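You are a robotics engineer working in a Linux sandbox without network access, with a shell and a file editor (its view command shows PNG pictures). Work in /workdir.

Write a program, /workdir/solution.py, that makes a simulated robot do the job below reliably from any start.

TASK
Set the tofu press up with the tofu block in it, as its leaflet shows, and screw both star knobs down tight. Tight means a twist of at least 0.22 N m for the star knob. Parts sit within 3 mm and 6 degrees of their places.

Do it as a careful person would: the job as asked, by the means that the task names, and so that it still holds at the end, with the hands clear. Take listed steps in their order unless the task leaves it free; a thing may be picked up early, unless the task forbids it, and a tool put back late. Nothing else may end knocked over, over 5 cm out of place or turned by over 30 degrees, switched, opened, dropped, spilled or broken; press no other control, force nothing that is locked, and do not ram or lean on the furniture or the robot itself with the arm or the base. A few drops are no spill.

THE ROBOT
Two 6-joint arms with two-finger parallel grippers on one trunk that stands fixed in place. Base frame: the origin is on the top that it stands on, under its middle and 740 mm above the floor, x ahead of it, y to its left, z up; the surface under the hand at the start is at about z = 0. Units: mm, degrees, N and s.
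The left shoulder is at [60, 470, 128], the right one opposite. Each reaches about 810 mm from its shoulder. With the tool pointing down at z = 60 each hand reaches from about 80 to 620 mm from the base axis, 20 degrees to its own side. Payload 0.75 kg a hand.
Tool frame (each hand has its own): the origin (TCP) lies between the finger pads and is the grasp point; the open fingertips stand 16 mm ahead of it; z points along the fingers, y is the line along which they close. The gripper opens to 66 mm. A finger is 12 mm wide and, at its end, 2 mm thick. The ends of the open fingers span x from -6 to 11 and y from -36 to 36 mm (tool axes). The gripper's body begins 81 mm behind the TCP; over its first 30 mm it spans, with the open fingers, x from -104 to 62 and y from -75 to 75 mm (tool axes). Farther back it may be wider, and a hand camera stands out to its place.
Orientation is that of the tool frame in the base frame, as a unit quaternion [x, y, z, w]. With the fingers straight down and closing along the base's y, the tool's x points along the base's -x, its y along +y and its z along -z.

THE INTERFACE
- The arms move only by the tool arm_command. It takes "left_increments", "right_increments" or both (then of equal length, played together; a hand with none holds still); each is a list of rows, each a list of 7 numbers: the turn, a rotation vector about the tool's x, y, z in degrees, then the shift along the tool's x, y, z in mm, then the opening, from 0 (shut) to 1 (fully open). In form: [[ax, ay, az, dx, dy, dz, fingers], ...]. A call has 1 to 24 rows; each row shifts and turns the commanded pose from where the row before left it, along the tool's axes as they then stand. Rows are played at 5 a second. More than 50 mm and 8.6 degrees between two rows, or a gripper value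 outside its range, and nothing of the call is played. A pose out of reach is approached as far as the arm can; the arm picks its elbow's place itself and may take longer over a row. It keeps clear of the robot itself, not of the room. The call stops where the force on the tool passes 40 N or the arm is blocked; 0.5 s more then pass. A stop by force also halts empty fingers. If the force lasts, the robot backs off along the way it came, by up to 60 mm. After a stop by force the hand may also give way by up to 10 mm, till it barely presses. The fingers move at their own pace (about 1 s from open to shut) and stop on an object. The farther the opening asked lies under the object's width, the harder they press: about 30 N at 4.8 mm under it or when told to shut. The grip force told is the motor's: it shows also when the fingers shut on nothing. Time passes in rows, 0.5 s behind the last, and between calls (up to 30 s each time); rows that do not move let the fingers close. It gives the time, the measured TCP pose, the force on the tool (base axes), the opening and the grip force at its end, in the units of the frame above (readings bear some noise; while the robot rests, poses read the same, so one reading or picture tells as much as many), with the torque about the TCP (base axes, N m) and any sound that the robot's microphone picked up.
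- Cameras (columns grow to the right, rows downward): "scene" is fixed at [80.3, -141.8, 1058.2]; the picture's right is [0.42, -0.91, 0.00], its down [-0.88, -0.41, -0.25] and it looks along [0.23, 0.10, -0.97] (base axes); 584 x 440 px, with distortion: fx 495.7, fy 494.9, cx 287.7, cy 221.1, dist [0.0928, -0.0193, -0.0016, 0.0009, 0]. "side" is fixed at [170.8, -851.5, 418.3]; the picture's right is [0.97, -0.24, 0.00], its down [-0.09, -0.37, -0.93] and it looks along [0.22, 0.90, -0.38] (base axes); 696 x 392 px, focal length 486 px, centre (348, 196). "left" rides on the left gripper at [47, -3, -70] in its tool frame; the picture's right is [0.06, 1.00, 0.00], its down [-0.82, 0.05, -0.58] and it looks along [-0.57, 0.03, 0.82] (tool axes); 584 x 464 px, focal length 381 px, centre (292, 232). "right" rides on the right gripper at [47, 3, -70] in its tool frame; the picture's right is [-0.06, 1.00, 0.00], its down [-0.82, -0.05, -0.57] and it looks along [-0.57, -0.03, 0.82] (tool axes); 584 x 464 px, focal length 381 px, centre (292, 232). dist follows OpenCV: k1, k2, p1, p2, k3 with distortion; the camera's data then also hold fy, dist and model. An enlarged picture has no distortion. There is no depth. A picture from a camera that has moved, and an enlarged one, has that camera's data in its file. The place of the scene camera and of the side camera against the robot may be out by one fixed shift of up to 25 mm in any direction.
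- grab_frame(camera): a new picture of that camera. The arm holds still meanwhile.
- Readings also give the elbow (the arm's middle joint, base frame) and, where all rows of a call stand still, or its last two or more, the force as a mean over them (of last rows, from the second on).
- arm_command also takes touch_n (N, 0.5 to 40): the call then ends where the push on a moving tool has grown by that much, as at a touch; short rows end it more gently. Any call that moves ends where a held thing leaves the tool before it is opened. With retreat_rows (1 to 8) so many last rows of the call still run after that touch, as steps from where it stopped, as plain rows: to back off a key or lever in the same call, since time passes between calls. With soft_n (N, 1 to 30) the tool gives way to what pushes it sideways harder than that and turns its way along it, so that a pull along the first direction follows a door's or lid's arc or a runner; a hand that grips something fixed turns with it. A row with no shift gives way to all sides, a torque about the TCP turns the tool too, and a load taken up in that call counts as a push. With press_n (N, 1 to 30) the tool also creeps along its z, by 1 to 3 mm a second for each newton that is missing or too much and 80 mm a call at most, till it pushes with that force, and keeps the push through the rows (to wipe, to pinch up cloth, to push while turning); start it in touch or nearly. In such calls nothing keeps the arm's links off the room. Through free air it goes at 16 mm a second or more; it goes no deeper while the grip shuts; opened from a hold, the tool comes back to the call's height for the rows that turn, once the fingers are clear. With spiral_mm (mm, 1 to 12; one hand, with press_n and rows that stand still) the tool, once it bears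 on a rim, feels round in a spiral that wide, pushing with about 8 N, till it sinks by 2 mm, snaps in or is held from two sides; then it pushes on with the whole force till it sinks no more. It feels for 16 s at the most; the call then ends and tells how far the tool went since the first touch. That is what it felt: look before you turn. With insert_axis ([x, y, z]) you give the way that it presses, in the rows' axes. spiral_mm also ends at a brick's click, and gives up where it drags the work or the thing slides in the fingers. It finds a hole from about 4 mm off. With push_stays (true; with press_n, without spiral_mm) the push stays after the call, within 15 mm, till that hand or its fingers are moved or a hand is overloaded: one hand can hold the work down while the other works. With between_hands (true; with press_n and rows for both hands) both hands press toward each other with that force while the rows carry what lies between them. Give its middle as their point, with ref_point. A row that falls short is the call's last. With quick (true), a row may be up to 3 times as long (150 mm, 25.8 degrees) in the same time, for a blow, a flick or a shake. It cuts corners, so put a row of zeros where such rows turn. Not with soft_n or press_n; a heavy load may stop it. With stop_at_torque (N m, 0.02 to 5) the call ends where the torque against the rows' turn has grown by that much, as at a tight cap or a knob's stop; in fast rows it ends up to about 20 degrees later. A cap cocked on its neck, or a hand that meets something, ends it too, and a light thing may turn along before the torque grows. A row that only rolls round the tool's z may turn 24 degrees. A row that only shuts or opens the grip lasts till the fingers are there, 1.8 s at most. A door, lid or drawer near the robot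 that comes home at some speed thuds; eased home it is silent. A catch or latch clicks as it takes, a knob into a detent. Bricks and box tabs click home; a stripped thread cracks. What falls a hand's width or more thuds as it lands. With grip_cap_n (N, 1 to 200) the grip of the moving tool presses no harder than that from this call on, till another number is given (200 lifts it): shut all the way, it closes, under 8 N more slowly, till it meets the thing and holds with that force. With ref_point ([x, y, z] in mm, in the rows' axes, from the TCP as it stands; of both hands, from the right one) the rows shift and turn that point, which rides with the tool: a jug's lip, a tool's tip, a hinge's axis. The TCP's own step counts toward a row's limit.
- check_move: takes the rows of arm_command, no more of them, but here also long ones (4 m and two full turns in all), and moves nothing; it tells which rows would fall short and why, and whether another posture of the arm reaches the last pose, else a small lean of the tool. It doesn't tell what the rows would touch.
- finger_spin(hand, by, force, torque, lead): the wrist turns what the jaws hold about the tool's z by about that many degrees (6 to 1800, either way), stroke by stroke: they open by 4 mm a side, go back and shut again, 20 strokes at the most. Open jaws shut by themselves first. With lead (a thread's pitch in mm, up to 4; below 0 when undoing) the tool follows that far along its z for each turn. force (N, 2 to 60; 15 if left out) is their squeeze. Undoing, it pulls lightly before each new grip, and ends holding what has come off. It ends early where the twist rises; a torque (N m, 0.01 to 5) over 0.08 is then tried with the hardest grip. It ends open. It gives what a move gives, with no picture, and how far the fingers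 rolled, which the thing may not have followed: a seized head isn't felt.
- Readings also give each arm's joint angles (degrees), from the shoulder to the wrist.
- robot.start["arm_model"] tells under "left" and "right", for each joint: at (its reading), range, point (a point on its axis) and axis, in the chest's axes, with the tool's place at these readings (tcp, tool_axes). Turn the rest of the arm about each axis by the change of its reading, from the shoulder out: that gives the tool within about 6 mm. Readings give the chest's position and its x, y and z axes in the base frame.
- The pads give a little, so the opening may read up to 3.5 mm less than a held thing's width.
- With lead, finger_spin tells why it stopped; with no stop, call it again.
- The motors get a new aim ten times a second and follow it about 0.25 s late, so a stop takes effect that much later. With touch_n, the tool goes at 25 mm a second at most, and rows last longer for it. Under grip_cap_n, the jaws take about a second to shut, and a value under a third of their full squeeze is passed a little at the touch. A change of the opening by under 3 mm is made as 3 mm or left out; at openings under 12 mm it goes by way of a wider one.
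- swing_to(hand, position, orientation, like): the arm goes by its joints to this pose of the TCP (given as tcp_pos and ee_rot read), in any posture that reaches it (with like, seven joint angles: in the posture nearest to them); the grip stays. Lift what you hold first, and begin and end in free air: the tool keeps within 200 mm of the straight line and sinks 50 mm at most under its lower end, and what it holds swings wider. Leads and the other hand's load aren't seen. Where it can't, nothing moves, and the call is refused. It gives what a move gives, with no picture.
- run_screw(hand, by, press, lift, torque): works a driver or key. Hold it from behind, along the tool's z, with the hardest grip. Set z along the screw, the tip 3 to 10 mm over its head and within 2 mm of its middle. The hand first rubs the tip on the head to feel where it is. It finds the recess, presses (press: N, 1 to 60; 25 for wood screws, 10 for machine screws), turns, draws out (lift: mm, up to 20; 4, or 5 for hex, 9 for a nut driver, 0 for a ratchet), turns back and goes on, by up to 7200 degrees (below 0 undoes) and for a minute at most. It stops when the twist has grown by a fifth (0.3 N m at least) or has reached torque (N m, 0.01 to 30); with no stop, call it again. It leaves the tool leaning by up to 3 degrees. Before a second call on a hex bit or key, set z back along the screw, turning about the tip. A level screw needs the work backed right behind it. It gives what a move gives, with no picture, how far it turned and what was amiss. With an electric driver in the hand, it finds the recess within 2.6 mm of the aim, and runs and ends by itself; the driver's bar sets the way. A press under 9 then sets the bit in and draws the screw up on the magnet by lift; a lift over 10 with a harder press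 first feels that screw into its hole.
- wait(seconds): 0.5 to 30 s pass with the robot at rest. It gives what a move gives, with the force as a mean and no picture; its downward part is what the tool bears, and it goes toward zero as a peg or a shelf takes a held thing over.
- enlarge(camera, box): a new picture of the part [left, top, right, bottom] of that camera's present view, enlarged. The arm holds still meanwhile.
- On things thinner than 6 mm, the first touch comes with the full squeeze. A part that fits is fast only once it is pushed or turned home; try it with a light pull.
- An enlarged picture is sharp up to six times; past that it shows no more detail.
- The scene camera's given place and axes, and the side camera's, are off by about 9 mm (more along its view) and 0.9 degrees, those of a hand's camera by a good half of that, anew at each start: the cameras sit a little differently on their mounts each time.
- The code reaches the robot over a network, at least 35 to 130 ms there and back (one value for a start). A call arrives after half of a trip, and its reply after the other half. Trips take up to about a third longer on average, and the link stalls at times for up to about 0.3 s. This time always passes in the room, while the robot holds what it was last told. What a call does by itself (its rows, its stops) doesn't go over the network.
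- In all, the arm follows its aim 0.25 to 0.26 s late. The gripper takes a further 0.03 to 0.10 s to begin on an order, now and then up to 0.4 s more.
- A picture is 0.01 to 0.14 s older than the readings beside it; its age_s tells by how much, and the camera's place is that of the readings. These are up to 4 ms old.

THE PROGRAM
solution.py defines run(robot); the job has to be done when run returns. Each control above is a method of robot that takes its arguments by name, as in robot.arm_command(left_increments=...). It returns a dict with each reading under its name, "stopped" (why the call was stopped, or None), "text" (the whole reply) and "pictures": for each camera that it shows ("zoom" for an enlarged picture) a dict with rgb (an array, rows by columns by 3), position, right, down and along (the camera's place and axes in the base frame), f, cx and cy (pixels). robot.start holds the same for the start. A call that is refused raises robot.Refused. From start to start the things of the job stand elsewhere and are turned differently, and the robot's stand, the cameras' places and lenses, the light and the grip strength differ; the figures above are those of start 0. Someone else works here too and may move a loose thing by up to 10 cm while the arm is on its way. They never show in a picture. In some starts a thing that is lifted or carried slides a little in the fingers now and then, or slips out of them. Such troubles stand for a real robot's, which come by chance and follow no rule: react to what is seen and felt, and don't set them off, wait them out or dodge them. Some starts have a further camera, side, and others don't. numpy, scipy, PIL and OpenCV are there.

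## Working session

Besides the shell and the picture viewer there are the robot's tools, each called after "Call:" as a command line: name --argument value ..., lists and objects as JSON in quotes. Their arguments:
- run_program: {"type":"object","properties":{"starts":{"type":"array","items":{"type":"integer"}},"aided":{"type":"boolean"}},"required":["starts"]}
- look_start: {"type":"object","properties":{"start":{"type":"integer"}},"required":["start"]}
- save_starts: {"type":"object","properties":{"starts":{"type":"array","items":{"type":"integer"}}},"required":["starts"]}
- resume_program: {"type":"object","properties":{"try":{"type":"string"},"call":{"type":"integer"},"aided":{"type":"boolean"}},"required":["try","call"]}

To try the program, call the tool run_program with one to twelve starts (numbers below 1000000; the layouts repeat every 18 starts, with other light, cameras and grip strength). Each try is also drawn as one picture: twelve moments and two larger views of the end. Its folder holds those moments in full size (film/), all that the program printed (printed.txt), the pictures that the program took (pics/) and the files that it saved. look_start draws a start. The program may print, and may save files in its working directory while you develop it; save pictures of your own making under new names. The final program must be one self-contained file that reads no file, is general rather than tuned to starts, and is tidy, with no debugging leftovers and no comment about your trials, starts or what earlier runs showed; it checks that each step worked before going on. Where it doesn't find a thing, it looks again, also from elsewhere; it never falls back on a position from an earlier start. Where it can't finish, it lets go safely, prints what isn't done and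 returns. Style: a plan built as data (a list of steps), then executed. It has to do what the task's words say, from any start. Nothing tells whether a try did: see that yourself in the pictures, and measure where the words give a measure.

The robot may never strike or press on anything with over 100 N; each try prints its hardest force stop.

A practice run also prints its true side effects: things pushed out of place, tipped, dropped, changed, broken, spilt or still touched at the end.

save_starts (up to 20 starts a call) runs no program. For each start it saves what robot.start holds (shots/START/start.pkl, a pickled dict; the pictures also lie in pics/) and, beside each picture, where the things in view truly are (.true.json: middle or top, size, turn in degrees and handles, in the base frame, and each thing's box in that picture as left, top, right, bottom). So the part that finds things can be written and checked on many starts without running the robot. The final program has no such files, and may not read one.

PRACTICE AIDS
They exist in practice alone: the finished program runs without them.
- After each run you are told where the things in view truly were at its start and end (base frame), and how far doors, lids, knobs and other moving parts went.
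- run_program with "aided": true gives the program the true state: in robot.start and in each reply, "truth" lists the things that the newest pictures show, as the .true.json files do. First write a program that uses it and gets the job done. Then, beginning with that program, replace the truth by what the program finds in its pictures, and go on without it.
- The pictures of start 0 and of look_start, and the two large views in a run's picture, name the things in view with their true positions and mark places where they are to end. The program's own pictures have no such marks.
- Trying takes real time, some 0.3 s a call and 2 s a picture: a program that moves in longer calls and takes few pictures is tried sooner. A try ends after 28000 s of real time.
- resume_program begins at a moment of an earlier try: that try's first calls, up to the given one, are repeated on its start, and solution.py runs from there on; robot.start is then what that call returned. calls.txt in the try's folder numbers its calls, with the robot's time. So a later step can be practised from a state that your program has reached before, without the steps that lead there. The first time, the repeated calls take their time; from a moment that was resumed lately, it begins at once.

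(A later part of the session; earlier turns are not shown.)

View /workdir/tmp/m0.png

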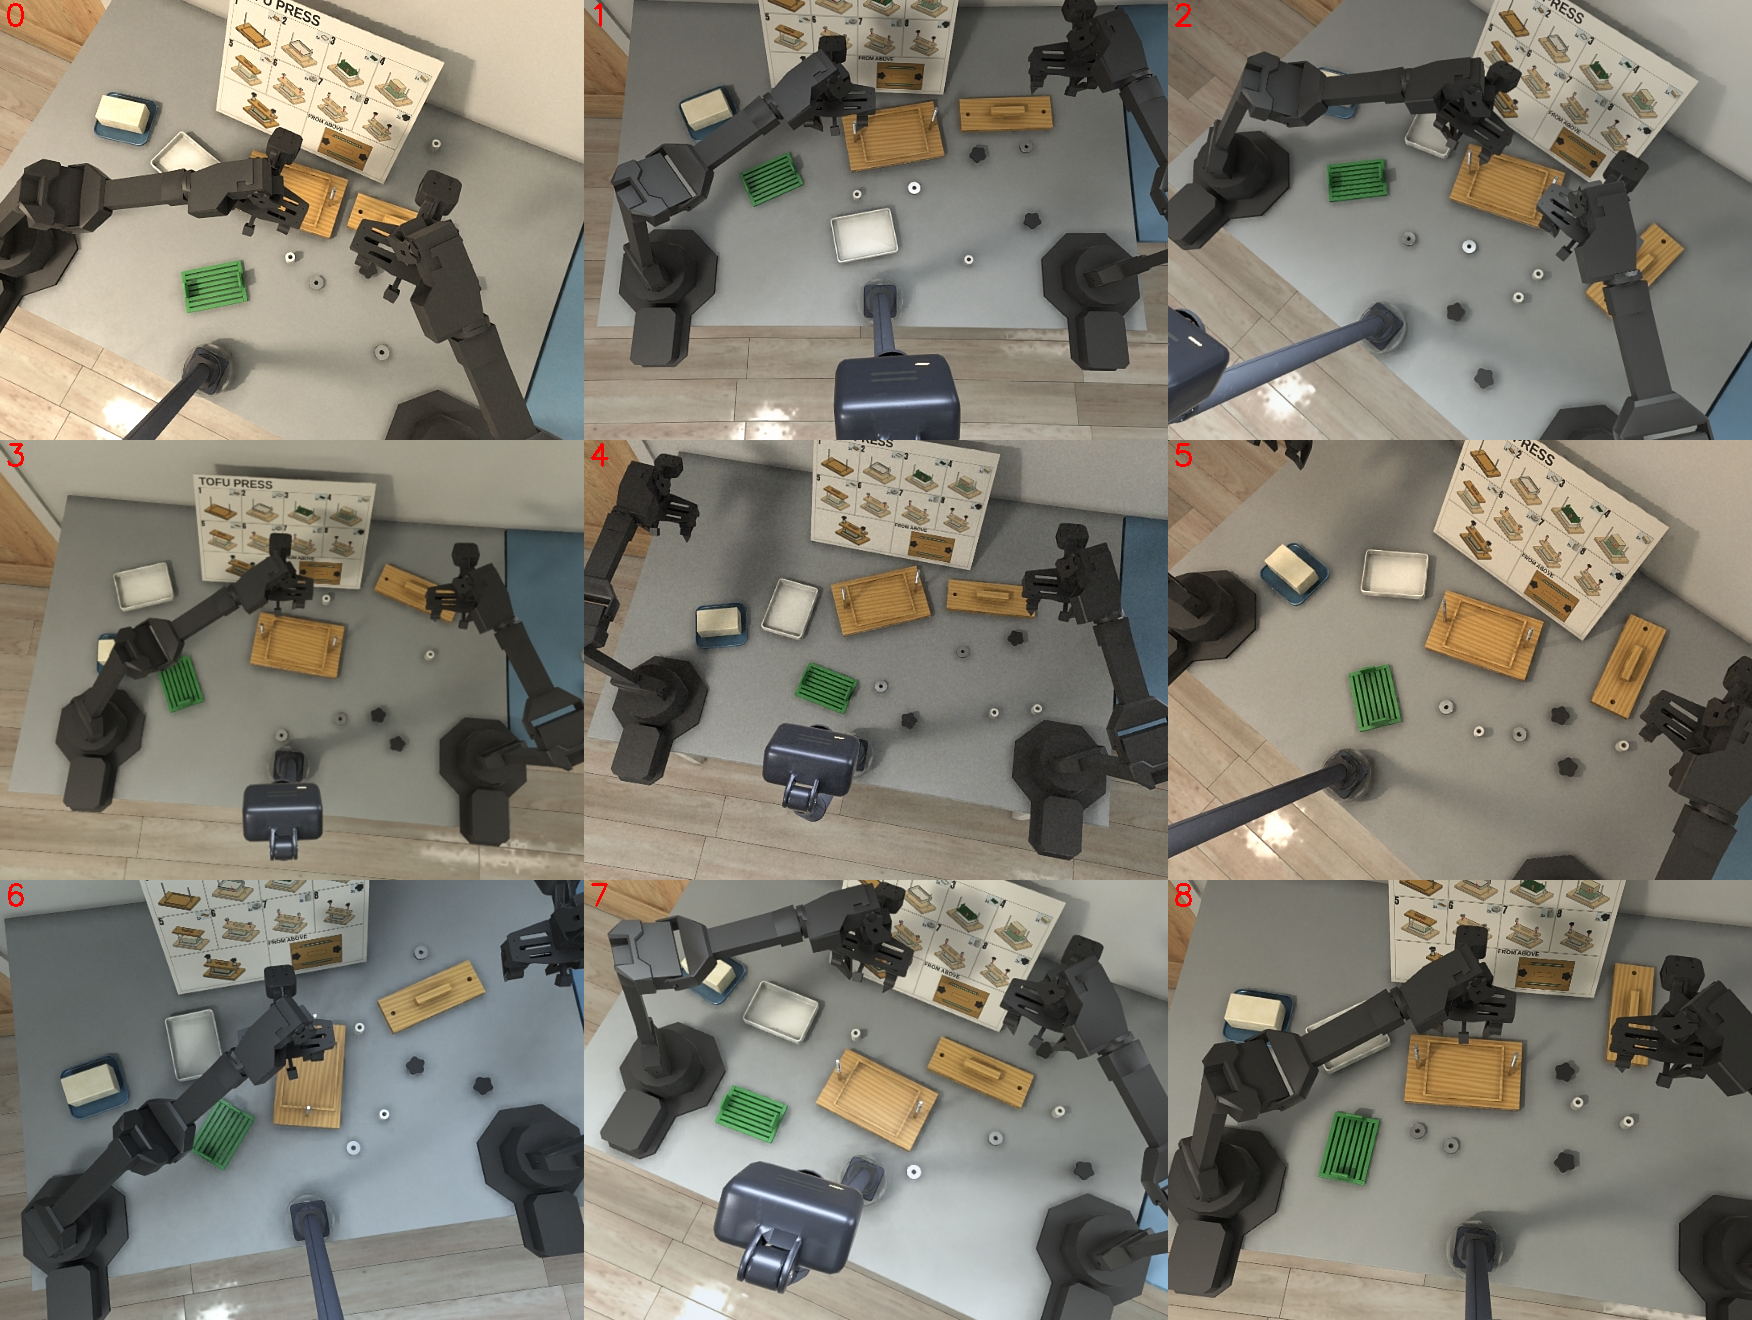

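View /workdir/tmp/m1.png

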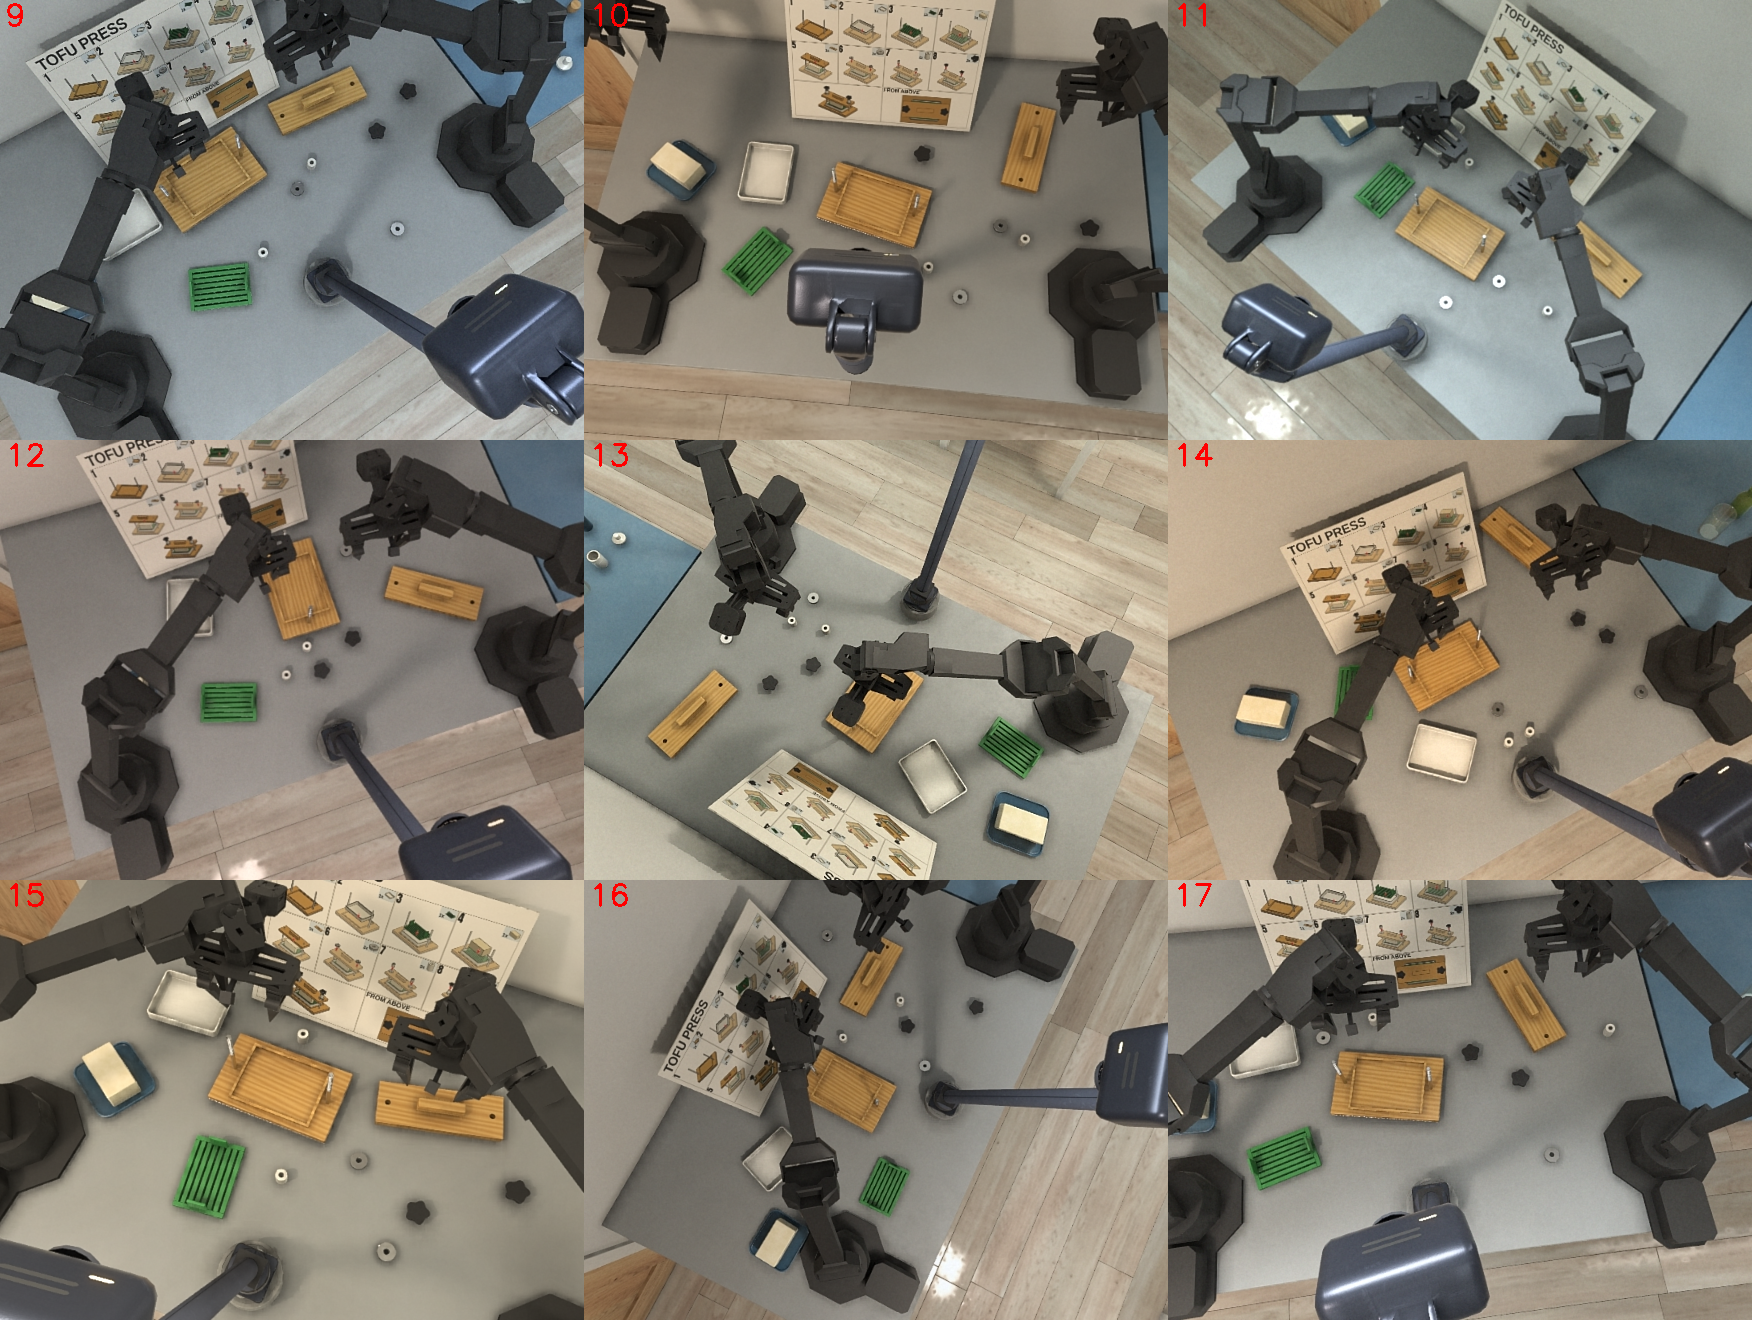

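```bash
cd /workdir; cat > tools_list.py <<'E'
import json
for i in range(18):
    al={}
    for c in ['scene','left','right','side']:
        for x in json.load(open(f'shots/{i}/pics/000_{c}.true.json'))['things']:
            al[(x['name'],tuple(x.get('centre',x.get('top',[]))))]=x
    t=list(al.values())
    print(i,' | '.join(f"{x['name'].split()[-1]} {[int(v) for v in x['centre'][:2]]} {x.get('yaw')}" for x in t if 'centre' in x))
    for x in t:
        if 'yaw' not in x or x['name'].split()[-1] not in 'base pan grid block board collar sleeve knob leaflet dish'.split(): print('     ',x)
E
python3 tools_list.py
cat > solution.py <<'E'
import numpy as np
def run(robot):
    for cam,box in [('side',[370,50,560,240]),('left',[70,280,330,464]),('left',[260,280,520,464])]:
        robot.enlarge(camera=cam,box=box)
    r=robot.arm_command(left_increments=[[0,0,0,0,40,-10,1]]*8,right_increments=[[0,0,0,0,-10,0,1]]*8)
    print(r['text'])
    print(r.keys(), r['pictures'].keys())
    r=robot.grab_frame(camera='scene')
    print(r['text'])
    print(r.keys(), r['pictures'].keys())
    for box in [[210,0,450,190],[215,0,335,90],[320,30,440,120],[215,50,335,140],[300,80,420,170],[290,110,400,190]]:
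        r=robot.enlarge(camera='scene',box=box)
        print(r['text'],{k:(v if k!='rgb' else v.shape) for k,v in r['pictures']['zoom'].items()})
E
```

```text
0 base [406, 10] -83.0 | pan [366, 241] -105.0 | grid [153, 69] -53.0 | block [410, 428] -78.0 | board [441, -236] -85.0 | collar [252, -123] 68.0 | sleeve [647, -235] -127.0 | collar [179, -302] -48.0 | sleeve [275, -51] -139.0 | knob [323, -210] -86.0 | knob [381, -415] -90.0 | leaflet [613, 43] -90.0
1 base [393, -30] 100.0 | pan [151, 35] -79.0 | grid [286, 256] -64.0 | block [447, 409] -65.0 | board [454, -301] 92.0 | collar [267, -81] -26.0 | sleeve [246, 53] 87.0 | collar [372, -348] 158.0 | sleeve [96, -200] -141.0 | knob [189, -349] -107.0 | knob [348, -231] -116.0 | leaflet [609, 53] -92.0 | dish [447, 409] -65.0
2 base [406, -10] -70.0 | pan [427, 209] 16.0 | grid [210, 263] -44.0 | block [341, 453] -67.0 | board [421, -331] -7.0 | collar [178, 84] 143.0 | sleeve [222, -177] -22.0 | collar [246, -29] 5.0 | sleeve [287, -180] 23.0 | knob [53, -219] -8.0 | knob [117, -95] 94.0 | leaflet [626, 15] -90.0 | dish [341, 453] -67.0
3 base [314, 2] 84.0 | pan [442, 417] -71.0 | grid [190, 292] 24.0 | block [255, 448] -83.0 | board [485, -304] 69.0 | collar [132, -119] 142.0 | sleeve [314, -337] -124.0 | collar [79, 24] -110.0 | sleeve [445, -64] -142.0 | knob [147, -212] -5.0 | knob [79, -261] 135.0 | leaflet [577, 61] -89.0
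4 base [397, -1] 113.0 | pan [337, 217] -7.0 | grid [153, 90] -102.0 | block [267, 377] -75.0 | board [451, -273] -87.0 | collar [300, -221] -68.0 | sleeve [183, -407] 8.0 | collar [179, -39] -53.0 | sleeve [156, -310] -88.0 | knob [104, -117] -85.0 | knob [351, -343] 102.0 | dish [267, 377] -75.0
5 base [404, -25] 110.0 | pan [390, 219] -56.0 | grid [152, 68] 53.0 | block [251, 395] -92.0 | board [544, -302] -168.0 | collar [282, -213] -35.0 | sleeve [232, -147] -4.0 | collar [231, -61] -114.0 | sleeve [393, -386] 155.0 | knob [288, -327] 100.0 | knob [363, -254] -127.0 | dish [251, 395] -92.0 | rocker [734, 450] None
      {'name': 'light switch rocker', 'centre': [734.0, 450.0, 453.0], 'handles': [[734.0, 450.0, 433.0]], 'moves': 'turns', 'axis': [0.0, -1.0, 0.0], 'pivot': [735.0, 450.0, 453.0], 'now': 7.0, 'shut_open': [-7.0, 7.0], 'box': [417, 0, 427, 4]}
6 base [297, -48] -13.0 | pan [397, 185] -176.0 | grid [200, 155] -39.0 | block [339, 407] -79.0 | board [427, -333] -74.0 | collar [530, -332] -117.0 | sleeve [380, -169] 85.0 | collar [129, -114] 4.0 | sleeve [188, -187] -56.0 | knob [280, -272] -69.0 | knob [217, -401] -49.0 | leaflet [620, 1] -88.0
7 base [174, 41] -94.0 | pan [273, 316] -89.0 | grid [39, 274] -88.0 | block [296, 503] -100.0 | board [321, -139] -91.0 | collar [196, -221] -57.0 | sleeve [301, -321] 109.0 | collar [61, -90] 163.0 | sleeve [291, 143] 121.0 | knob [202, -405] -18.0 | knob [421, -249] -74.0 | leaflet [527, 63] -91.0 | dish [296, 503] -100.0
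8 base [335, 62] -86.0 | pan [376, 301] -54.0 | grid [154, 258] -3.0 | block [392, 486] -91.0 | board [508, -257] 179.0 | collar [205, 135] 21.0 | sleeve [276, -262] -111.0 | collar [185, 67] 135.0 | sleeve [301, -164] 85.0 | knob [182, -150] -116.0 | knob [361, -134] 137.0 | leaflet [621, 33] -87.0
9 base [333, 94] 93.0 | pan [342, 300] -90.0 | grid [116, 195] 64.0 | block [273, 468] -97.0 | board [360, -215] -97.0 | collar [14, -196] 104.0 | sleeve [239, -118] 136.0 | collar [209, -62] 87.0 | sleeve [127, 80] -124.0 | knob [264, -401] -154.0 | knob [223, -285] 42.0 | leaflet [534, 48] -90.0 | dish [273, 468] -97.0
10 base [223, 10] 76.0 | pan [278, 260] 179.0 | grid [74, 250] 145.0 | block [269, 453] -120.0 | board [399, -330] -12.0 | collar [199, -269] 71.0 | sleeve [168, -316] 62.0 | collar [33, -185] -155.0 | sleeve [88, -115] 42.0 | knob [355, -88] 87.0 | knob [206, -454] 139.0 | dish [269, 453] -120.0 | rocker [634, 450] None
      {'name': 'light switch rocker', 'centre': [634.0, 450.0, 453.0], 'handles': [[634.0, 450.0, 433.0]], 'moves': 'turns', 'axis': [0.0, -1.0, 0.0], 'pivot': [635.0, 450.0, 453.0], 'now': 7.0, 'shut_open': [-7.0, 7.0], 'box': [513, 0, 519, 14]}
11 base [254, 87] 98.0 | pan [440, 309] 91.0 | grid [237, 286] 180.0 | block [320, 487] -102.0 | board [435, -205] -94.0 | collar [121, -14] -79.0 | sleeve [423, 170] -65.0 | collar [239, -76] 72.0 | sleeve [255, -203] 39.0 | knob [325, -291] 112.0 | knob [425, 45] 177.0 | leaflet [624, 93] -92.0 | dish [320, 487] -102.0
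12 base [373, -27] 179.0 | pan [408, 230] -15.0 | grid [163, 209] -108.0 | block [248, 422] -90.0 | board [258, -328] 55.0 | collar [423, -317] 90.0 | sleeve [180, 64] 35.0 | collar [430, -173] 19.0 | sleeve [230, -3] -105.0 | knob [164, -16] 110.0 | knob [214, -110] -126.0 | leaflet [622, 105] -87.0 | dish [248, 422] -90.0
13 base [286, 25] -7.0 | pan [382, 229] -120.0 | grid [229, 364] 81.0 | block [379, 446] -80.0 | board [525, -348] 168.0 | collar [327, -389] 176.0 | sleeve [209, -262] 149.0 | collar [122, -252] 111.0 | sleeve [185, -176] 20.0 | knob [283, -156] -25.0 | knob [376, -225] -12.0 | leaflet [600, 92] -91.0
14 base [331, 53] -87.0 | pan [146, 156] -132.0 | grid [369, 273] -29.0 | block [416, 473] -127.0 | board [554, -283] 18.0 | collar [177, -8] -172.0 | sleeve [96, -45] 72.0 | collar [59, -333] 157.0 | sleeve [97, 10] -100.0 | knob [215, -335] -103.0 | knob [286, -298] 52.0 | leaflet [576, 65] -90.0 | dish [416, 473] -127.0
15 base [319, 90] -89.0 | pan [414, 319] -85.0 | grid [121, 135] 8.0 | block [217, 375] -122.0 | board [388, -184] -75.0 | collar [246, -88] -36.0 | sleeve [430, 93] -82.0 | collar [121, -182] 171.0 | sleeve [166, 22] -71.0 | knob [198, -206] -5.0 | knob [295, -342] 140.0 | leaflet [569, 10] -90.0 | dish [217, 375] -122.0
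16 base [241, 85] -2.0 | pan [327, 327] -110.0 | grid [41, 269] -89.0 | block [225, 506] -95.0 | board [322, -228] -92.0 | collar [84, -66] 81.0 | sleeve [219, -195] 67.0 | collar [483, -279] 70.0 | sleeve [313, -37] 122.0 | knob [172, -141] -152.0 | knob [28, -267] 97.0 | leaflet [520, 42] -89.0
17 base [259, 63] -102.0 | pan [378, 320] -83.0 | grid [136, 286] 105.0 | block [270, 481] -93.0 | board [414, -258] 20.0 | collar [391, 194] 145.0 | sleeve [325, -426] -127.0 | collar [70, -253] -121.0 | sleeve [419, 81] -175.0 | knob [311, -120] -144.0 | knob [239, -215] 53.0 | leaflet [576, 65] -90.0
```

Call:
run_program --starts '[0]' --aided true

```text
start 0: the program ran to its end; ended at 3 s after 11 calls; force stops 0; side effects: none; picture: runs/002_start0/film.png
truly, at the start (base frame, mm): press base middle [406.0, 10.0, 66.0], turned -83.0 degrees; drip pan middle [366.0, 241.0, 11.0], turned -105.0 degrees; draining grid middle [153.0, 69.0, 19.0], turned -53.0 degrees; tofu block middle [410.0, 428.0, 25.0], turned -78.0 degrees; pressing board middle [441.0, -236.0, 17.0], turned -85.0 degrees; steel collar middle [252.0, -123.0, 4.0], turned 68.0 degrees; spacer sleeve middle [647.0, -235.0, 12.0], turned -127.0 degrees; steel collar middle [179.0, -302.0, 4.0], turned -48.0 degrees; spacer sleeve middle [275.0, -51.0, 12.0], turned -139.0 degrees; star knob middle [323.0, -210.0, 11.0], turned -86.0 degrees; star knob middle [381.0, -415.0, 11.0], turned -90.0 degrees; tofu press leaflet middle [613.0, 43.0, 133.0], turned -90.0 degrees
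truly, at the end (base frame, mm): press base middle [406.0, 10.0, 66.0], turned -83.0 degrees; drip pan middle [366.0, 241.0, 11.0], turned -105.0 degrees; draining grid middle [153.0, 69.0, 19.0], turned -53.0 degrees; tofu block middle [410.0, 428.0, 25.0], turned -78.0 degrees; pressing board middle [441.0, -236.0, 17.0], turned -85.0 degrees; steel collar middle [252.0, -123.0, 4.0], turned 68.0 degrees; spacer sleeve middle [647.0, -235.0, 12.0], turned -127.0 degrees; steel collar middle [179.0, -302.0, 4.0], turned -48.0 degrees; spacer sleeve middle [275.0, -51.0, 12.0], turned -139.0 degrees; star knob middle [323.0, -210.0, 11.0], turned -86.0 degrees; star knob middle [381.0, -415.0, 11.0], turned -90.0 degrees; tofu dish middle [410.0, 428.0, 5.0], turned -78.0 degrees
ion: [0.1, 0.1, 128.0]
chest axes: [[1.0, 0.0, 0.0], [0.0, 1.0, 0.0], [0.0, 0.0, 1.0]]
dict_keys(['stopped', 'text', 'time_s', 'left_tcp_pos', 'left_ee_rot', 'left_contact_force', 'left_ft_torque', 'left_finger_gap', 'left_grip_force', 'left_joint angles', 'left_elbow', 'right_tcp_pos', 'right_ee_rot', 'right_contact_force', 'right_ft_torque', 'right_finger_gap', 'right_grip_force', 'right_joint angles', 'right_elbow', "left joints allow a turn about the tool's z of", "right joints allow a turn about the tool's z of", 'chest position', 'chest axes', 'truth', 'pictures']) dict_keys([])
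taken
dict_keys(['stopped', 'text', 'taken', 'truth', 'pictures']) dict_keys(['scene'])
2.38 times; it has an f, cx and cy of its own {'position': array([  80.3, -141.8, 1058.2]), 'right': array([ 0.4181, -0.9084,  0.    ]), 'down': array([-0.8801, -0.405 , -0.2479]), 'along': array([ 0.2252,  0.1036, -0.9688]), 'f': 1177.5, 'cx': 193.2, 'cy': 515.6, 'age_s': 0.116, 'rgb': (443, 584, 3)}
4.91 times; it has an f, cx and cy of its own {'position': array([  80.3, -141.8, 1058.2]), 'right': array([ 0.4181, -0.9084,  0.    ]), 'down': array([-0.8801, -0.405 , -0.2479]), 'along': array([ 0.2252,  0.1036, -0.9688]), 'f': 2433.9, 'cx': 353.8, 'cy': 1074.0, 'age_s': 0.125, 'rgb': (443, 584, 3)}
4.93 times; it has an f, cx and cy of its own {'position': array([  80.3, -141.8, 1058.2]), 'right': array([ 0.4181, -0.9084,  0.    ]), 'down': array([-0.8801, -0.405 , -0.2479]), 'along': array([ 0.2252,  0.1036, -0.9688]), 'f': 2442.1, 'cx': -156.4, 'cy': 931.7, 'age_s': 0.115, 'rgb': (443, 584, 3)}
4.89 times; it has an f, cx and cy of its own {'position': array([  80.3, -141.8, 1058.2]), 'right': array([ 0.4181, -0.9084,  0.    ]), 'down': array([-0.8801, -0.405 , -0.2479]), 'along': array([ 0.2252,  0.1036, -0.9688]), 'f': 2422.6, 'cx': 353.8, 'cy': 832.5, 'age_s': 0.115, 'rgb': (443, 584, 3)}
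4.91 times; it has an f, cx and cy of its own {'position': array([  80.3, -141.8, 1058.2]), 'right': array([ 0.4181, -0.9084,  0.    ]), 'down': array([-0.8801, -0.405 , -0.2479]), 'along': array([ 0.2252,  0.1036, -0.9688]), 'f': 2432.3, 'cx': -59.9, 'cy': 689.4, 'age_s': 0.129, 'rgb': (443, 584, 3)}
5.34 times; it has an f, cx and cy of its own {'position': array([  80.3, -141.8, 1058.2]), 'right': array([ 0.4181, -0.9084,  0.    ]), 'down': array([-0.8801, -0.405 , -0.2479]), 'along': array([ 0.2252,  0.1036, -0.9688]), 'f': 2646.4, 'cx': -12.0, 'cy': 599.3, 'age_s': 0.129, 'rgb': (443, 584, 3)}
```

```bash
cd /workdir; ls runs/002_start0 runs/002_start0/*/; cat runs/002_start0/printed.txt runs/002_start0/calls.txt; python3 -c "
import cv2,glob,numpy as np
f=sorted(glob.glob('runs/002_start0/pics/*zoom*.png'));print(f)
ims=[cv2.resize(cv2.imread(x),(584,443)) for x in f]
cv2.imwrite('tmp/a.png',np.vstack([np.hstack(ims[i*3:i*3+3]) for i in range(3)]))"
```

```text
runs/002_start0:
calls.txt
film
film.png
pics
printed.txt
solution.py

runs/002_start0/film/:
00_0s.png
01_0s.png
02_0s.png
03_3s.png
04_3s.png
05_3s.png
06_3s.png
07_3s.png
08_3s.png
09_3s.png
10_3s.png
11_3s.png

runs/002_start0/pics/:
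000_left.json
000_left.png
000_right.json
000_right.png
000_scene.json
000_scene.png
000_side.json
000_side.png
001_zoom.json
001_zoom.png
002_zoom.json
002_zoom.png
003_zoom.json
003_zoom.png
005_scene.json
005_scene.png
006_zoom.json
006_zoom.png
007_zoom.json
007_zoom.png
008_zoom.json
008_zoom.png
009_zoom.json
009_zoom.png
010_zoom.json
010_zoom.png
011_zoom.json
011_zoom.png
time_s: 2.5
left_tcp_pos: [292.3, 328.5, 298.5]
left_ee_rot: [0.002, 1.0, -0.002, -0.005]
left_contact_force: [2.7, -1.9, 2.1]
left_ft_torque: [-0.08, -0.05, -0.01]
left_finger_gap: 66.1
left_grip_force: 0.1
left_joint angles: [31.1, -14.9, 0.0, 92.4, 0.5, 102.9, 30.9]
left_elbow: [42.9, 479.9, 433.0]
right_tcp_pos: [274.7, -303.9, 330.7]
right_ee_rot: [-0.001, 1.0, -0.003, -0.005]
right_contact_force: [2.6, 1.9, 2.4]
right_ft_torque: [-0.04, 0.0, -0.04]
right_finger_gap: 66.1
right_grip_force: 0.0
right_joint angles: [37.7, -13.1, 0.0, 84.3, 0.1, 109.5, 37.5]
right_elbow: [52.1, -475.9, 434.1]
left joints allow a turn about the tool's z of: [200.0, -140.0]
right joints allow a turn about the tool's z of: [130.0, -210.0]
chest position: [0.1, 0.1, 128.0]
chest axes: [[1.0, 0.0, 0.0], [0.0, 1.0, 0.0], [0.0, 0.0, 1.0]]
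dict_keys(['stopped', 'text', 'time_s', 'left_tcp_pos', 'left_ee_rot', 'left_contact_force', 'left_ft_torque', 'left_finger_gap', 'left_grip_force', 'left_joint angles', 'left_elbow', 'right_tcp_pos', 'right_ee_rot', 'right_contact_force', 'right_ft_torque', 'right_finger_gap', 'right_grip_force', 'right_joint angles', 'right_elbow', "left joints allow a turn about the tool's z of", "right joints allow a turn about the tool's z of", 'chest position', 'chest axes', 'truth', 'pictures']) dict_keys([])
taken
dict_keys(['stopped', 'text', 'taken', 'truth', 'pictures']) dict_keys(['scene'])
2.38 times; it has an f, cx and cy of its own {'position': array([  80.3, -141.8, 1058.2]), 'right': array([ 0.4181, -0.9084,  0.    ]), 'down': array([-0.8801, -0.405 , -0.2479]), 'along': array([ 0.2252,  0.1036, -0.9688]), 'f': 1177.5, 'cx': 193.2, 'cy': 515.6, 'age_s': 0.116, 'rgb': (443, 584, 3)}
4.91 times; it has an f, cx and cy of its own {'position': array([  80.3, -141.8, 1058.2]), 'right': array([ 0.4181, -0.9084,  0.    ]), 'down': array([-0.8801, -0.405 , -0.2479]), 'along': array([ 0.2252,  0.1036, -0.9688]), 'f': 2433.9, 'cx': 353.8, 'cy': 1074.0, 'age_s': 0.125, 'rgb': (443, 584, 3)}
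4.93 times; it has an f, cx and cy of its own {'position': array([  80.3, -141.8, 1058.2]), 'right': array([ 0.4181, -0.9084,  0.    ]), 'down': array([-0.8801, -0.405 , -0.2479]), 'along': array([ 0.2252,  0.1036, -0.9688]), 'f': 2442.1, 'cx': -156.4, 'cy': 931.7, 'age_s': 0.115, 'rgb': (443, 584, 3)}
4.89 times; it has an f, cx and cy of its own {'position': array([  80.3, -141.8, 1058.2]), 'right': array([ 0.4181, -0.9084,  0.    ]), 'down': array([-0.8801, -0.405 , -0.2479]), 'along': array([ 0.2252,  0.1036, -0.9688]), 'f': 2422.6, 'cx': 353.8, 'cy': 832.5, 'age_s': 0.115, 'rgb': (443, 584, 3)}
4.91 times; it has an f, cx and cy of its own {'position': array([  80.3, -141.8, 1058.2]), 'right': array([ 0.4181, -0.9084,  0.    ]), 'down': array([-0.8801, -0.405 , -0.2479]), 'along': array([ 0.2252,  0.1036, -0.9688]), 'f': 2432.3, 'cx': -59.9, 'cy': 689.4, 'age_s': 0.129, 'rgb': (443, 584, 3)}
5.34 times; it has an f, cx and cy of its own {'position': array([  80.3, -141.8, 1058.2]), 'right': array([ 0.4181, -0.9084,  0.    ]), 'down': array([-0.8801, -0.405 , -0.2479]), 'along': array([ 0.2252,  0.1036, -0.9688]), 'f': 2646.4, 'cx': -12.0, 'cy': 599.3, 'age_s': 0.129, 'rgb': (443, 584, 3)}
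1 0.1 s enlarge
2 0.2 s enlarge
3 0.3 s enlarge
4 2.5 s arm_command
5 2.6 s grab_frame
6 2.6 s enlarge
7 2.8 s enlarge
8 2.9 s enlarge
9 3.0 s enlarge
10 3.0 s enlarge
11 3.1 s enlarge
['runs/002_start0/pics/001_zoom.png', 'runs/002_start0/pics/002_zoom.png', 'runs/002_start0/pics/003_zoom.png', 'runs/002_start0/pics/006_zoom.png', 'runs/002_start0/pics/007_zoom.png', 'runs/002_start0/pics/008_zoom.png', 'runs/002_start0/pics/009_zoom.png', 'runs/002_start0/pics/010_zoom.png', 'runs/002_start0/pics/011_zoom.png']
```

View /workdir/tmp/a.png

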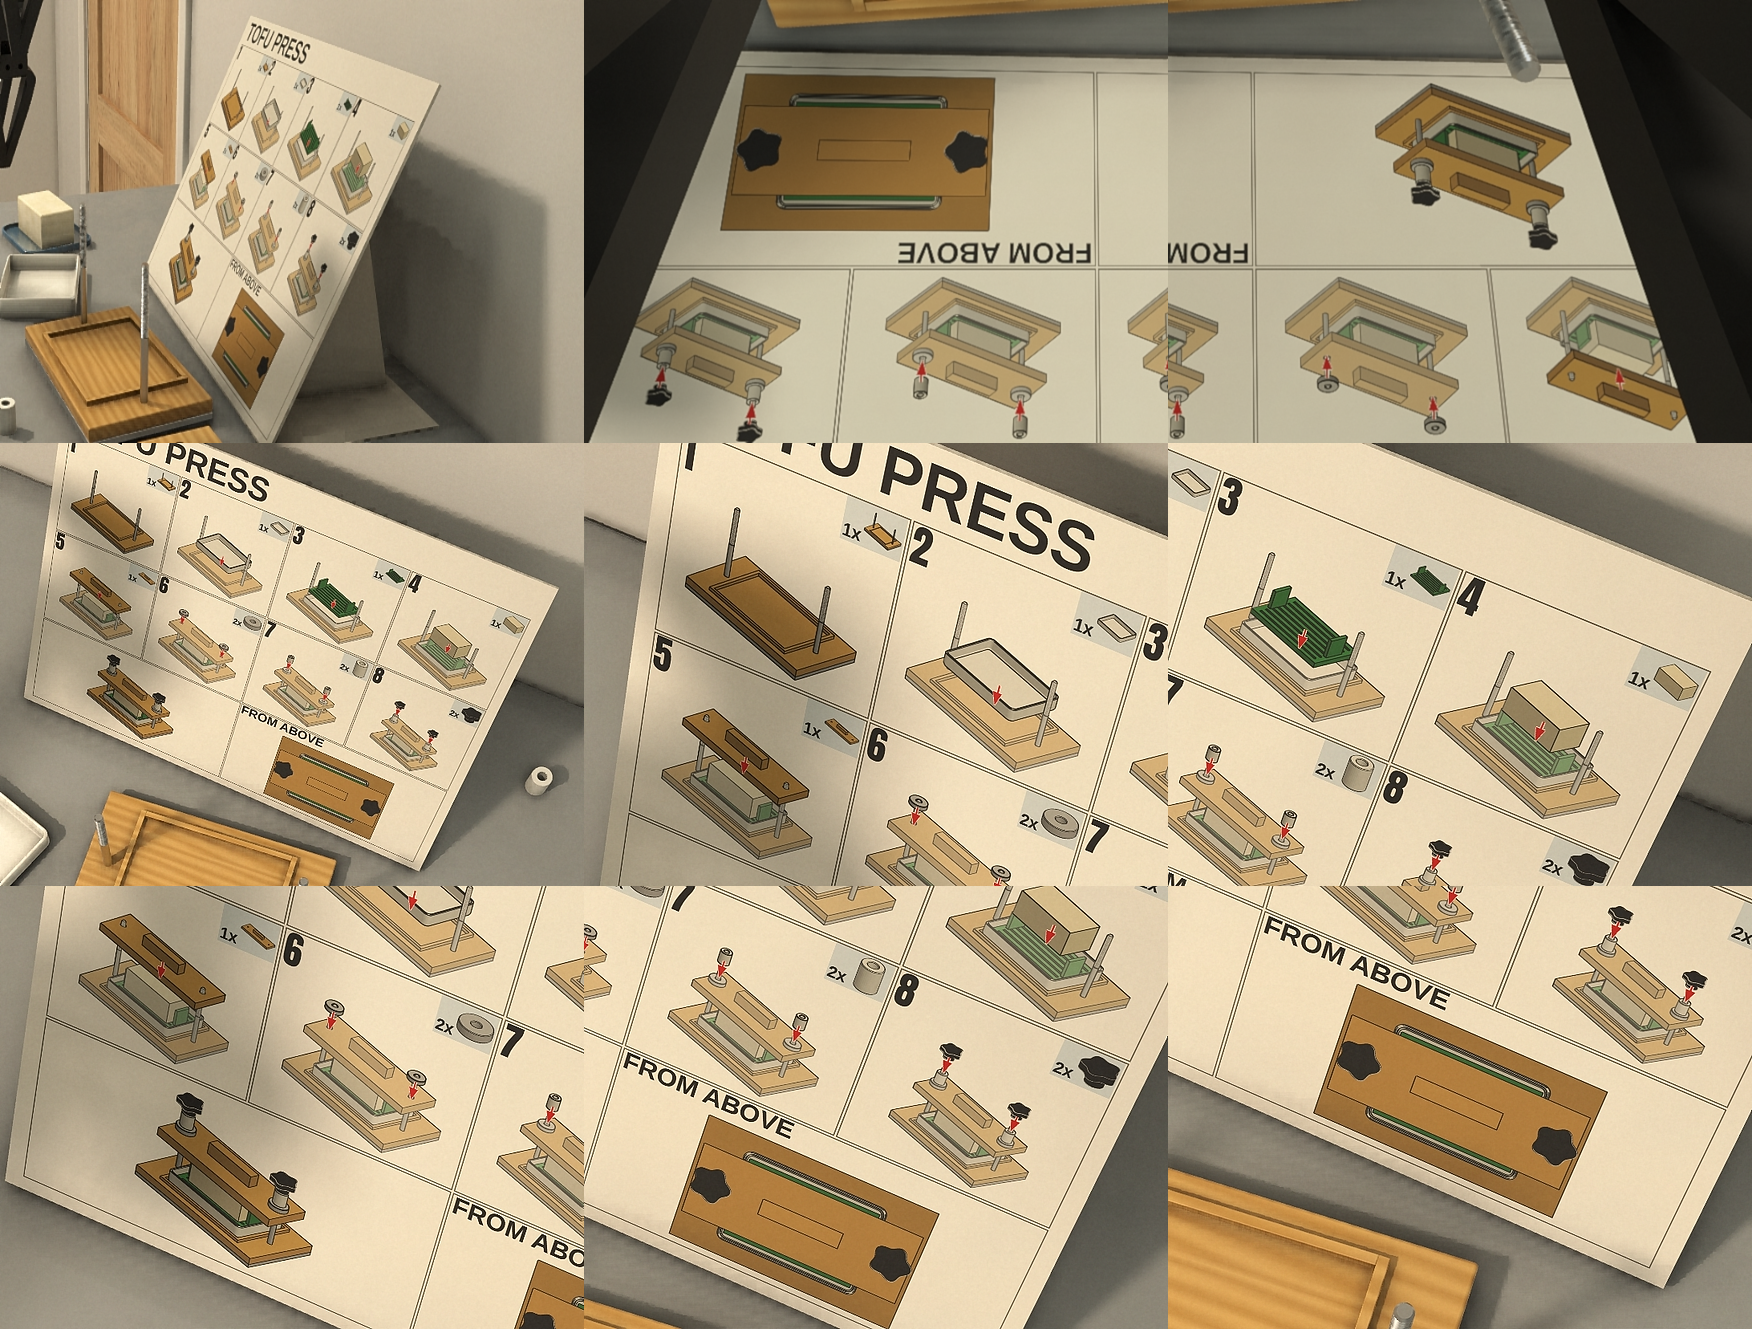

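View /workdir/runs/002_start0/film.png

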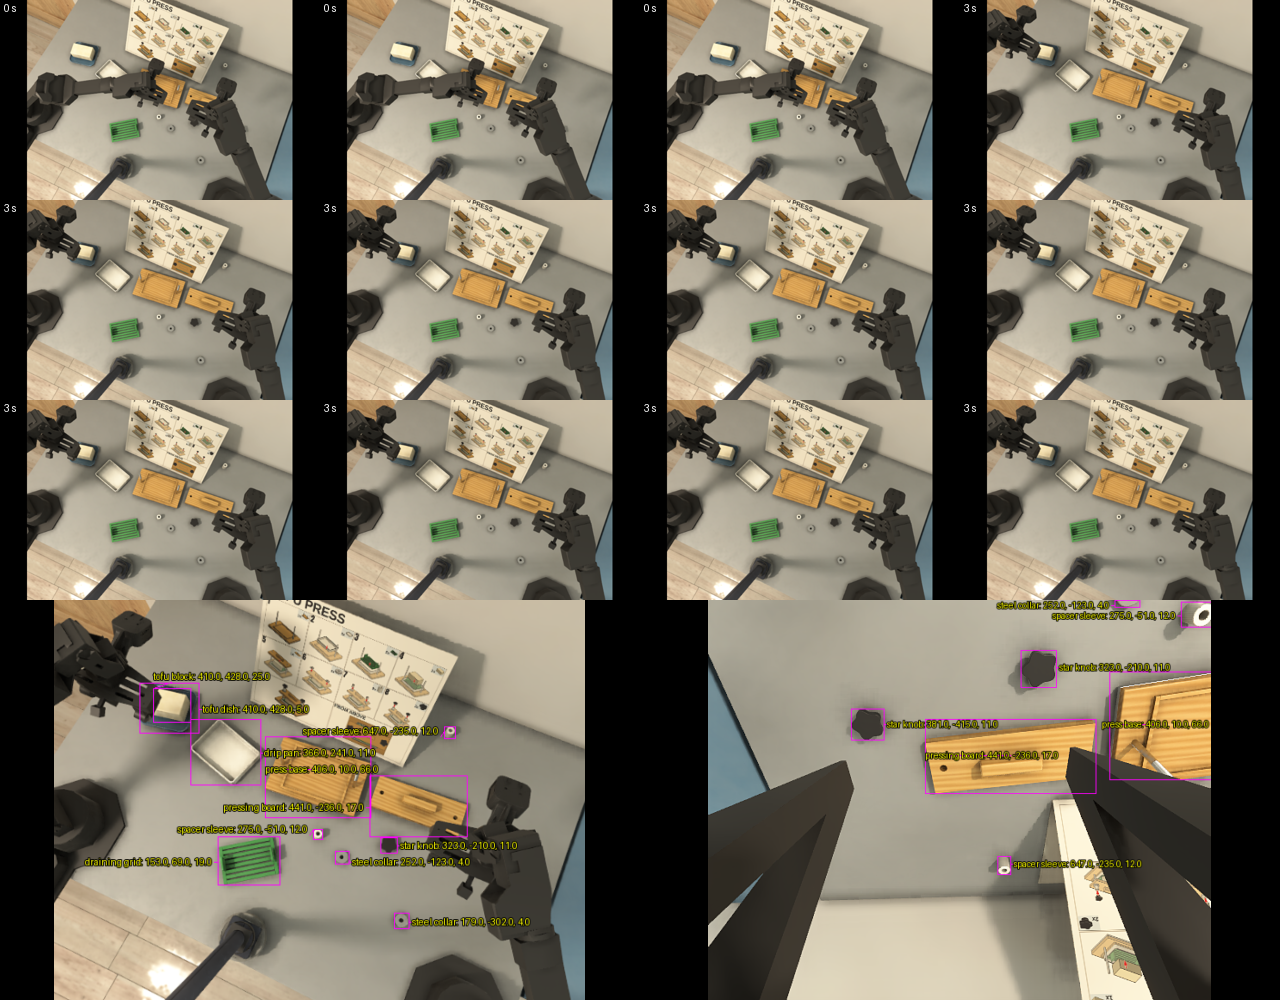

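```bash
cd /workdir; cat > tools_reach.py <<'E'
import json,numpy as np
S={'L':np.array([60,470.]),'R':np.array([60,-470.])}
for i in range(18):
    al={}
    for c in ['scene','left','right','side']:
        for x in json.load(open(f'shots/{i}/pics/000_{c}.true.json'))['things']:
            al[(x['name'],tuple(x['centre']))]=x
    t=list(al.values())
    d=lambda p:'%d/%d'%(np.linalg.norm(p[:2]-S['L']),np.linalg.norm(p[:2]-S['R']))
    b=t[0];a=np.radians(b['yaw']);u=np.array([np.cos(a),np.sin(a)]);c=np.array(b['centre'][:2])
    print(i,'base',d(c),'rods',d(c+91*u),d(c-91*u),'|',' '.join(x['name'].split()[-1][:2]+':'+d(np.array(x['centre'])) for x in t[1:11]))
E
python3 tools_reach.py
cat > solution.py <<'E'
import numpy as np, pickle, time
from scipy.spatial.transform import Rotation as Rot
LOG=[]
def run(robot):
    st={'r':robot.start}
    def pose(h): 
        r=st['r']; return np.array(r[h+'_tcp_pos']),Rot.from_quat(r[h+'_ee_rot']).as_matrix()
    def go(h,p,R,g=1,step=40):
        p0,R0=pose(h)
        rv=Rot.from_matrix(R0.T@R).as_rotvec()
        n=int(max(1,np.ceil(np.linalg.norm(p-p0)/step),np.ceil(np.degrees(np.linalg.norm(rv))/8)))
        rows=[];Rc=R0
        for i in range(n):
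            rows.append(list(np.degrees(rv/n))+list(Rc.T@(p-p0)/n)+[g]);Rc=Rc@Rot.from_rotvec(rv/n).as_matrix()
        for k in range(0,n,24):
            st['r']=robot.arm_command(**{h+'_increments':rows[k:k+24]})
        p1,R1=pose(h)
        print('go',h,np.round(p1-p,1),np.round(np.degrees(Rot.from_matrix(R1@R.T).as_rotvec()),1),st['r']['stopped'],st['r'][h+'_contact_force'])
    def down(yaw,lean=0):
        return Rot.from_euler('z',yaw,degrees=True).as_matrix()@np.diag([-1.,1,-1])@Rot.from_euler('y',lean,degrees=True).as_matrix()
    def snap(c,box=None):
        r=robot.grab_frame(camera=c) if box is None else robot.enlarge(camera=c,box=box)
        p=list(r['pictures'].values())[0]
        LOG.append((c,p,{k:v for k,v in st['r'].items() if k!='pictures'}))
    def zoom(c,P,size):
        p=robot.start['pictures'][c];d=np.array(P)-p['position']
        z=d@p['along'];u=p['cx']+p['f']*(d@p['right'])/z;v=p['cy']+p['f']*(d@p['down'])/z
        s=p['f']*size/z/2
        snap(c,[int(u-s),int(v-s*.75),int(u+s),int(v+s*.75)])
    zoom('side',[288,11,300],300)
    go('left',np.array([290,330,300.]),down(90));go('right',np.array([200,-420,300.]),down(0))
    zoom('side',[290,330,380],400)
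    for P,s in [([406,10,60],260),([417,-80,110],130),([366,241,11],200),([153,69,19],200),([410,428,25],220),([441,-236,17],240),([179,-302,4],100),([275,-51,12],100),([381,-415,11],100)]:
        zoom('side',P,s)
    for P,s in [([406,10,60],300),([366,241,11],200),([153,69,19],200),([410,428,25],220),([441,-236,17],260),([179,-302,4],150),([275,-51,12],150)]:
        zoom('scene',P,s)
    for i in range(3):
        st['r']=robot.arm_command(left_increments=[[0]*6+[1]]);print(pose('left')[0])
    for ax in range(3):
        for s in (1,-1):
            for i in range(8):
                row=[0]*6+[1];row[3+ax]=s
                st['r']=robot.arm_command(left_increments=[row]);print(ax,s,pose('left')[0],st['r']['left_joint angles'],st['r']['left_contact_force'])
    pickle.dump(LOG,open('log.pkl','wb'))
E
```

```text
0 base 575/591 rods 656/528 498/661 | pa:382/774 gr:411/546 bl:352/963 bo:802/447 co:623/396 sl:917/632 co:781/205 sl:563/470 kn:729/369 kn:941/325
1 base 600/551 rods 518/617 685/494 | pa:444/513 gr:311/760 bl:391/960 bo:865/428 co:588/440 sl:456/555 co:875/335 sl:670/272 kn:829/176 kn:757/374
2 base 591/575 rods 679/531 504/629 | pa:450/771 gr:255/748 bl:281/964 bo:878/386 co:403/566 sl:666/334 co:532/478 sl:688/368 kn:689/251 kn:567/379
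3 base 532/536 rods 460/621 609/453 | pa:385/965 gr:220/773 bl:196/938 bo:883/456 co:593/358 sl:846/286 co:446/494 sl:658/559 kn:687/272 kn:731/209
4 base 579/577 rods 490/629 668/535 | pa:375/740 gr:391/567 bl:226/871 bo:839/437 co:731/345 sl:885/138 co:522/447 sl:785/186 kn:588/355 kn:863/317
5 base 602/562 rods 515/615 691/519 | pa:414/763 gr:412/545 bl:205/885 bo:911/512 co:718/339 sl:640/365 co:557/443 sl:918/343 kn:828/269 kn:784/372
6 base 569/483 rods 629/516 519/466 | pa:441/736 gr:344/640 bl:286/920 bo:882/391 co:929/489 sl:714/439 co:588/362 sl:669/310 kn:773/295 kn:885/171
7 base 443/523 rods 530/433 358/613 | pa:262/814 gr:197/744 bl:238/1001 bo:662/421 co:704/283 sl:826/283 co:560/380 sl:400/655 kn:886/156 kn:804/423
8 base 492/598 rods 572/523 415/678 | pa:358/833 gr:231/734 bl:332/1012 bo:853/496 co:365/622 sl:763/299 co:421/551 sl:678/389 kn:631/342 kn:674/451
9 base 464/626 rods 391/707 543/548 | pa:329/820 gr:280/667 bl:213/961 bo:747/393 co:667/277 sl:614/394 co:552/434 sl:395/554 kn:894/215 kn:772/246
10 base 488/506 rods 415/597 566/416 | pa:302/761 gr:220/720 bl:209/946 bo:868/366 co:751/244 sl:793/188 co:655/286 sl:585/356 kn:631/482 kn:935/146
11 base 429/589 rods 344/672 516/510 | pa:412/866 gr:255/776 bl:260/991 bo:772/459 co:487/460 sl:470/735 co:574/432 sl:700/330 kn:805/319 kn:560/631
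12 base 587/542 rods 542/496 641/598 | pa:422/781 gr:280/686 bl:194/911 bo:822/243 co:866/393 sl:423/547 co:741/474 sl:502/496 kn:497/465 kn:600/391
13 base 499/544 rods 555/578 454/523 | pa:402/769 gr:199/850 bl:319/969 bo:940/480 co:899/279 sl:747/255 co:724/226 sl:657/319 kn:664/385 kn:763/399
14 base 497/589 rods 577/512 420/669 | pa:325/631 gr:366/804 bl:356/1007 bo:900/528 co:492/476 sl:516/426 co:803/137 sl:461/481 kn:819/205 kn:800/284
15 base 459/616 rods 538/536 387/700 | pa:384/864 gr:340/608 bl:183/859 bo:731/435 co:588/424 sl:528/673 co:654/294 sl:460/503 kn:689/297 kn:845/267
16 base 425/583 rods 473/615 392/565 | pa:302/840 gr:201/739 bl:168/989 bo:745/356 co:536/404 sl:683/317 co:860/464 sl:566/501 kn:621/347 kn:737/205
17 base 453/568 rods 527/479 385/659 | pa:351/851 gr:199/759 bl:210/973 bo:809/412 co:430/741 sl:934/268 co:723/217 sl:529/657 kn:641/430 kn:708/311
```

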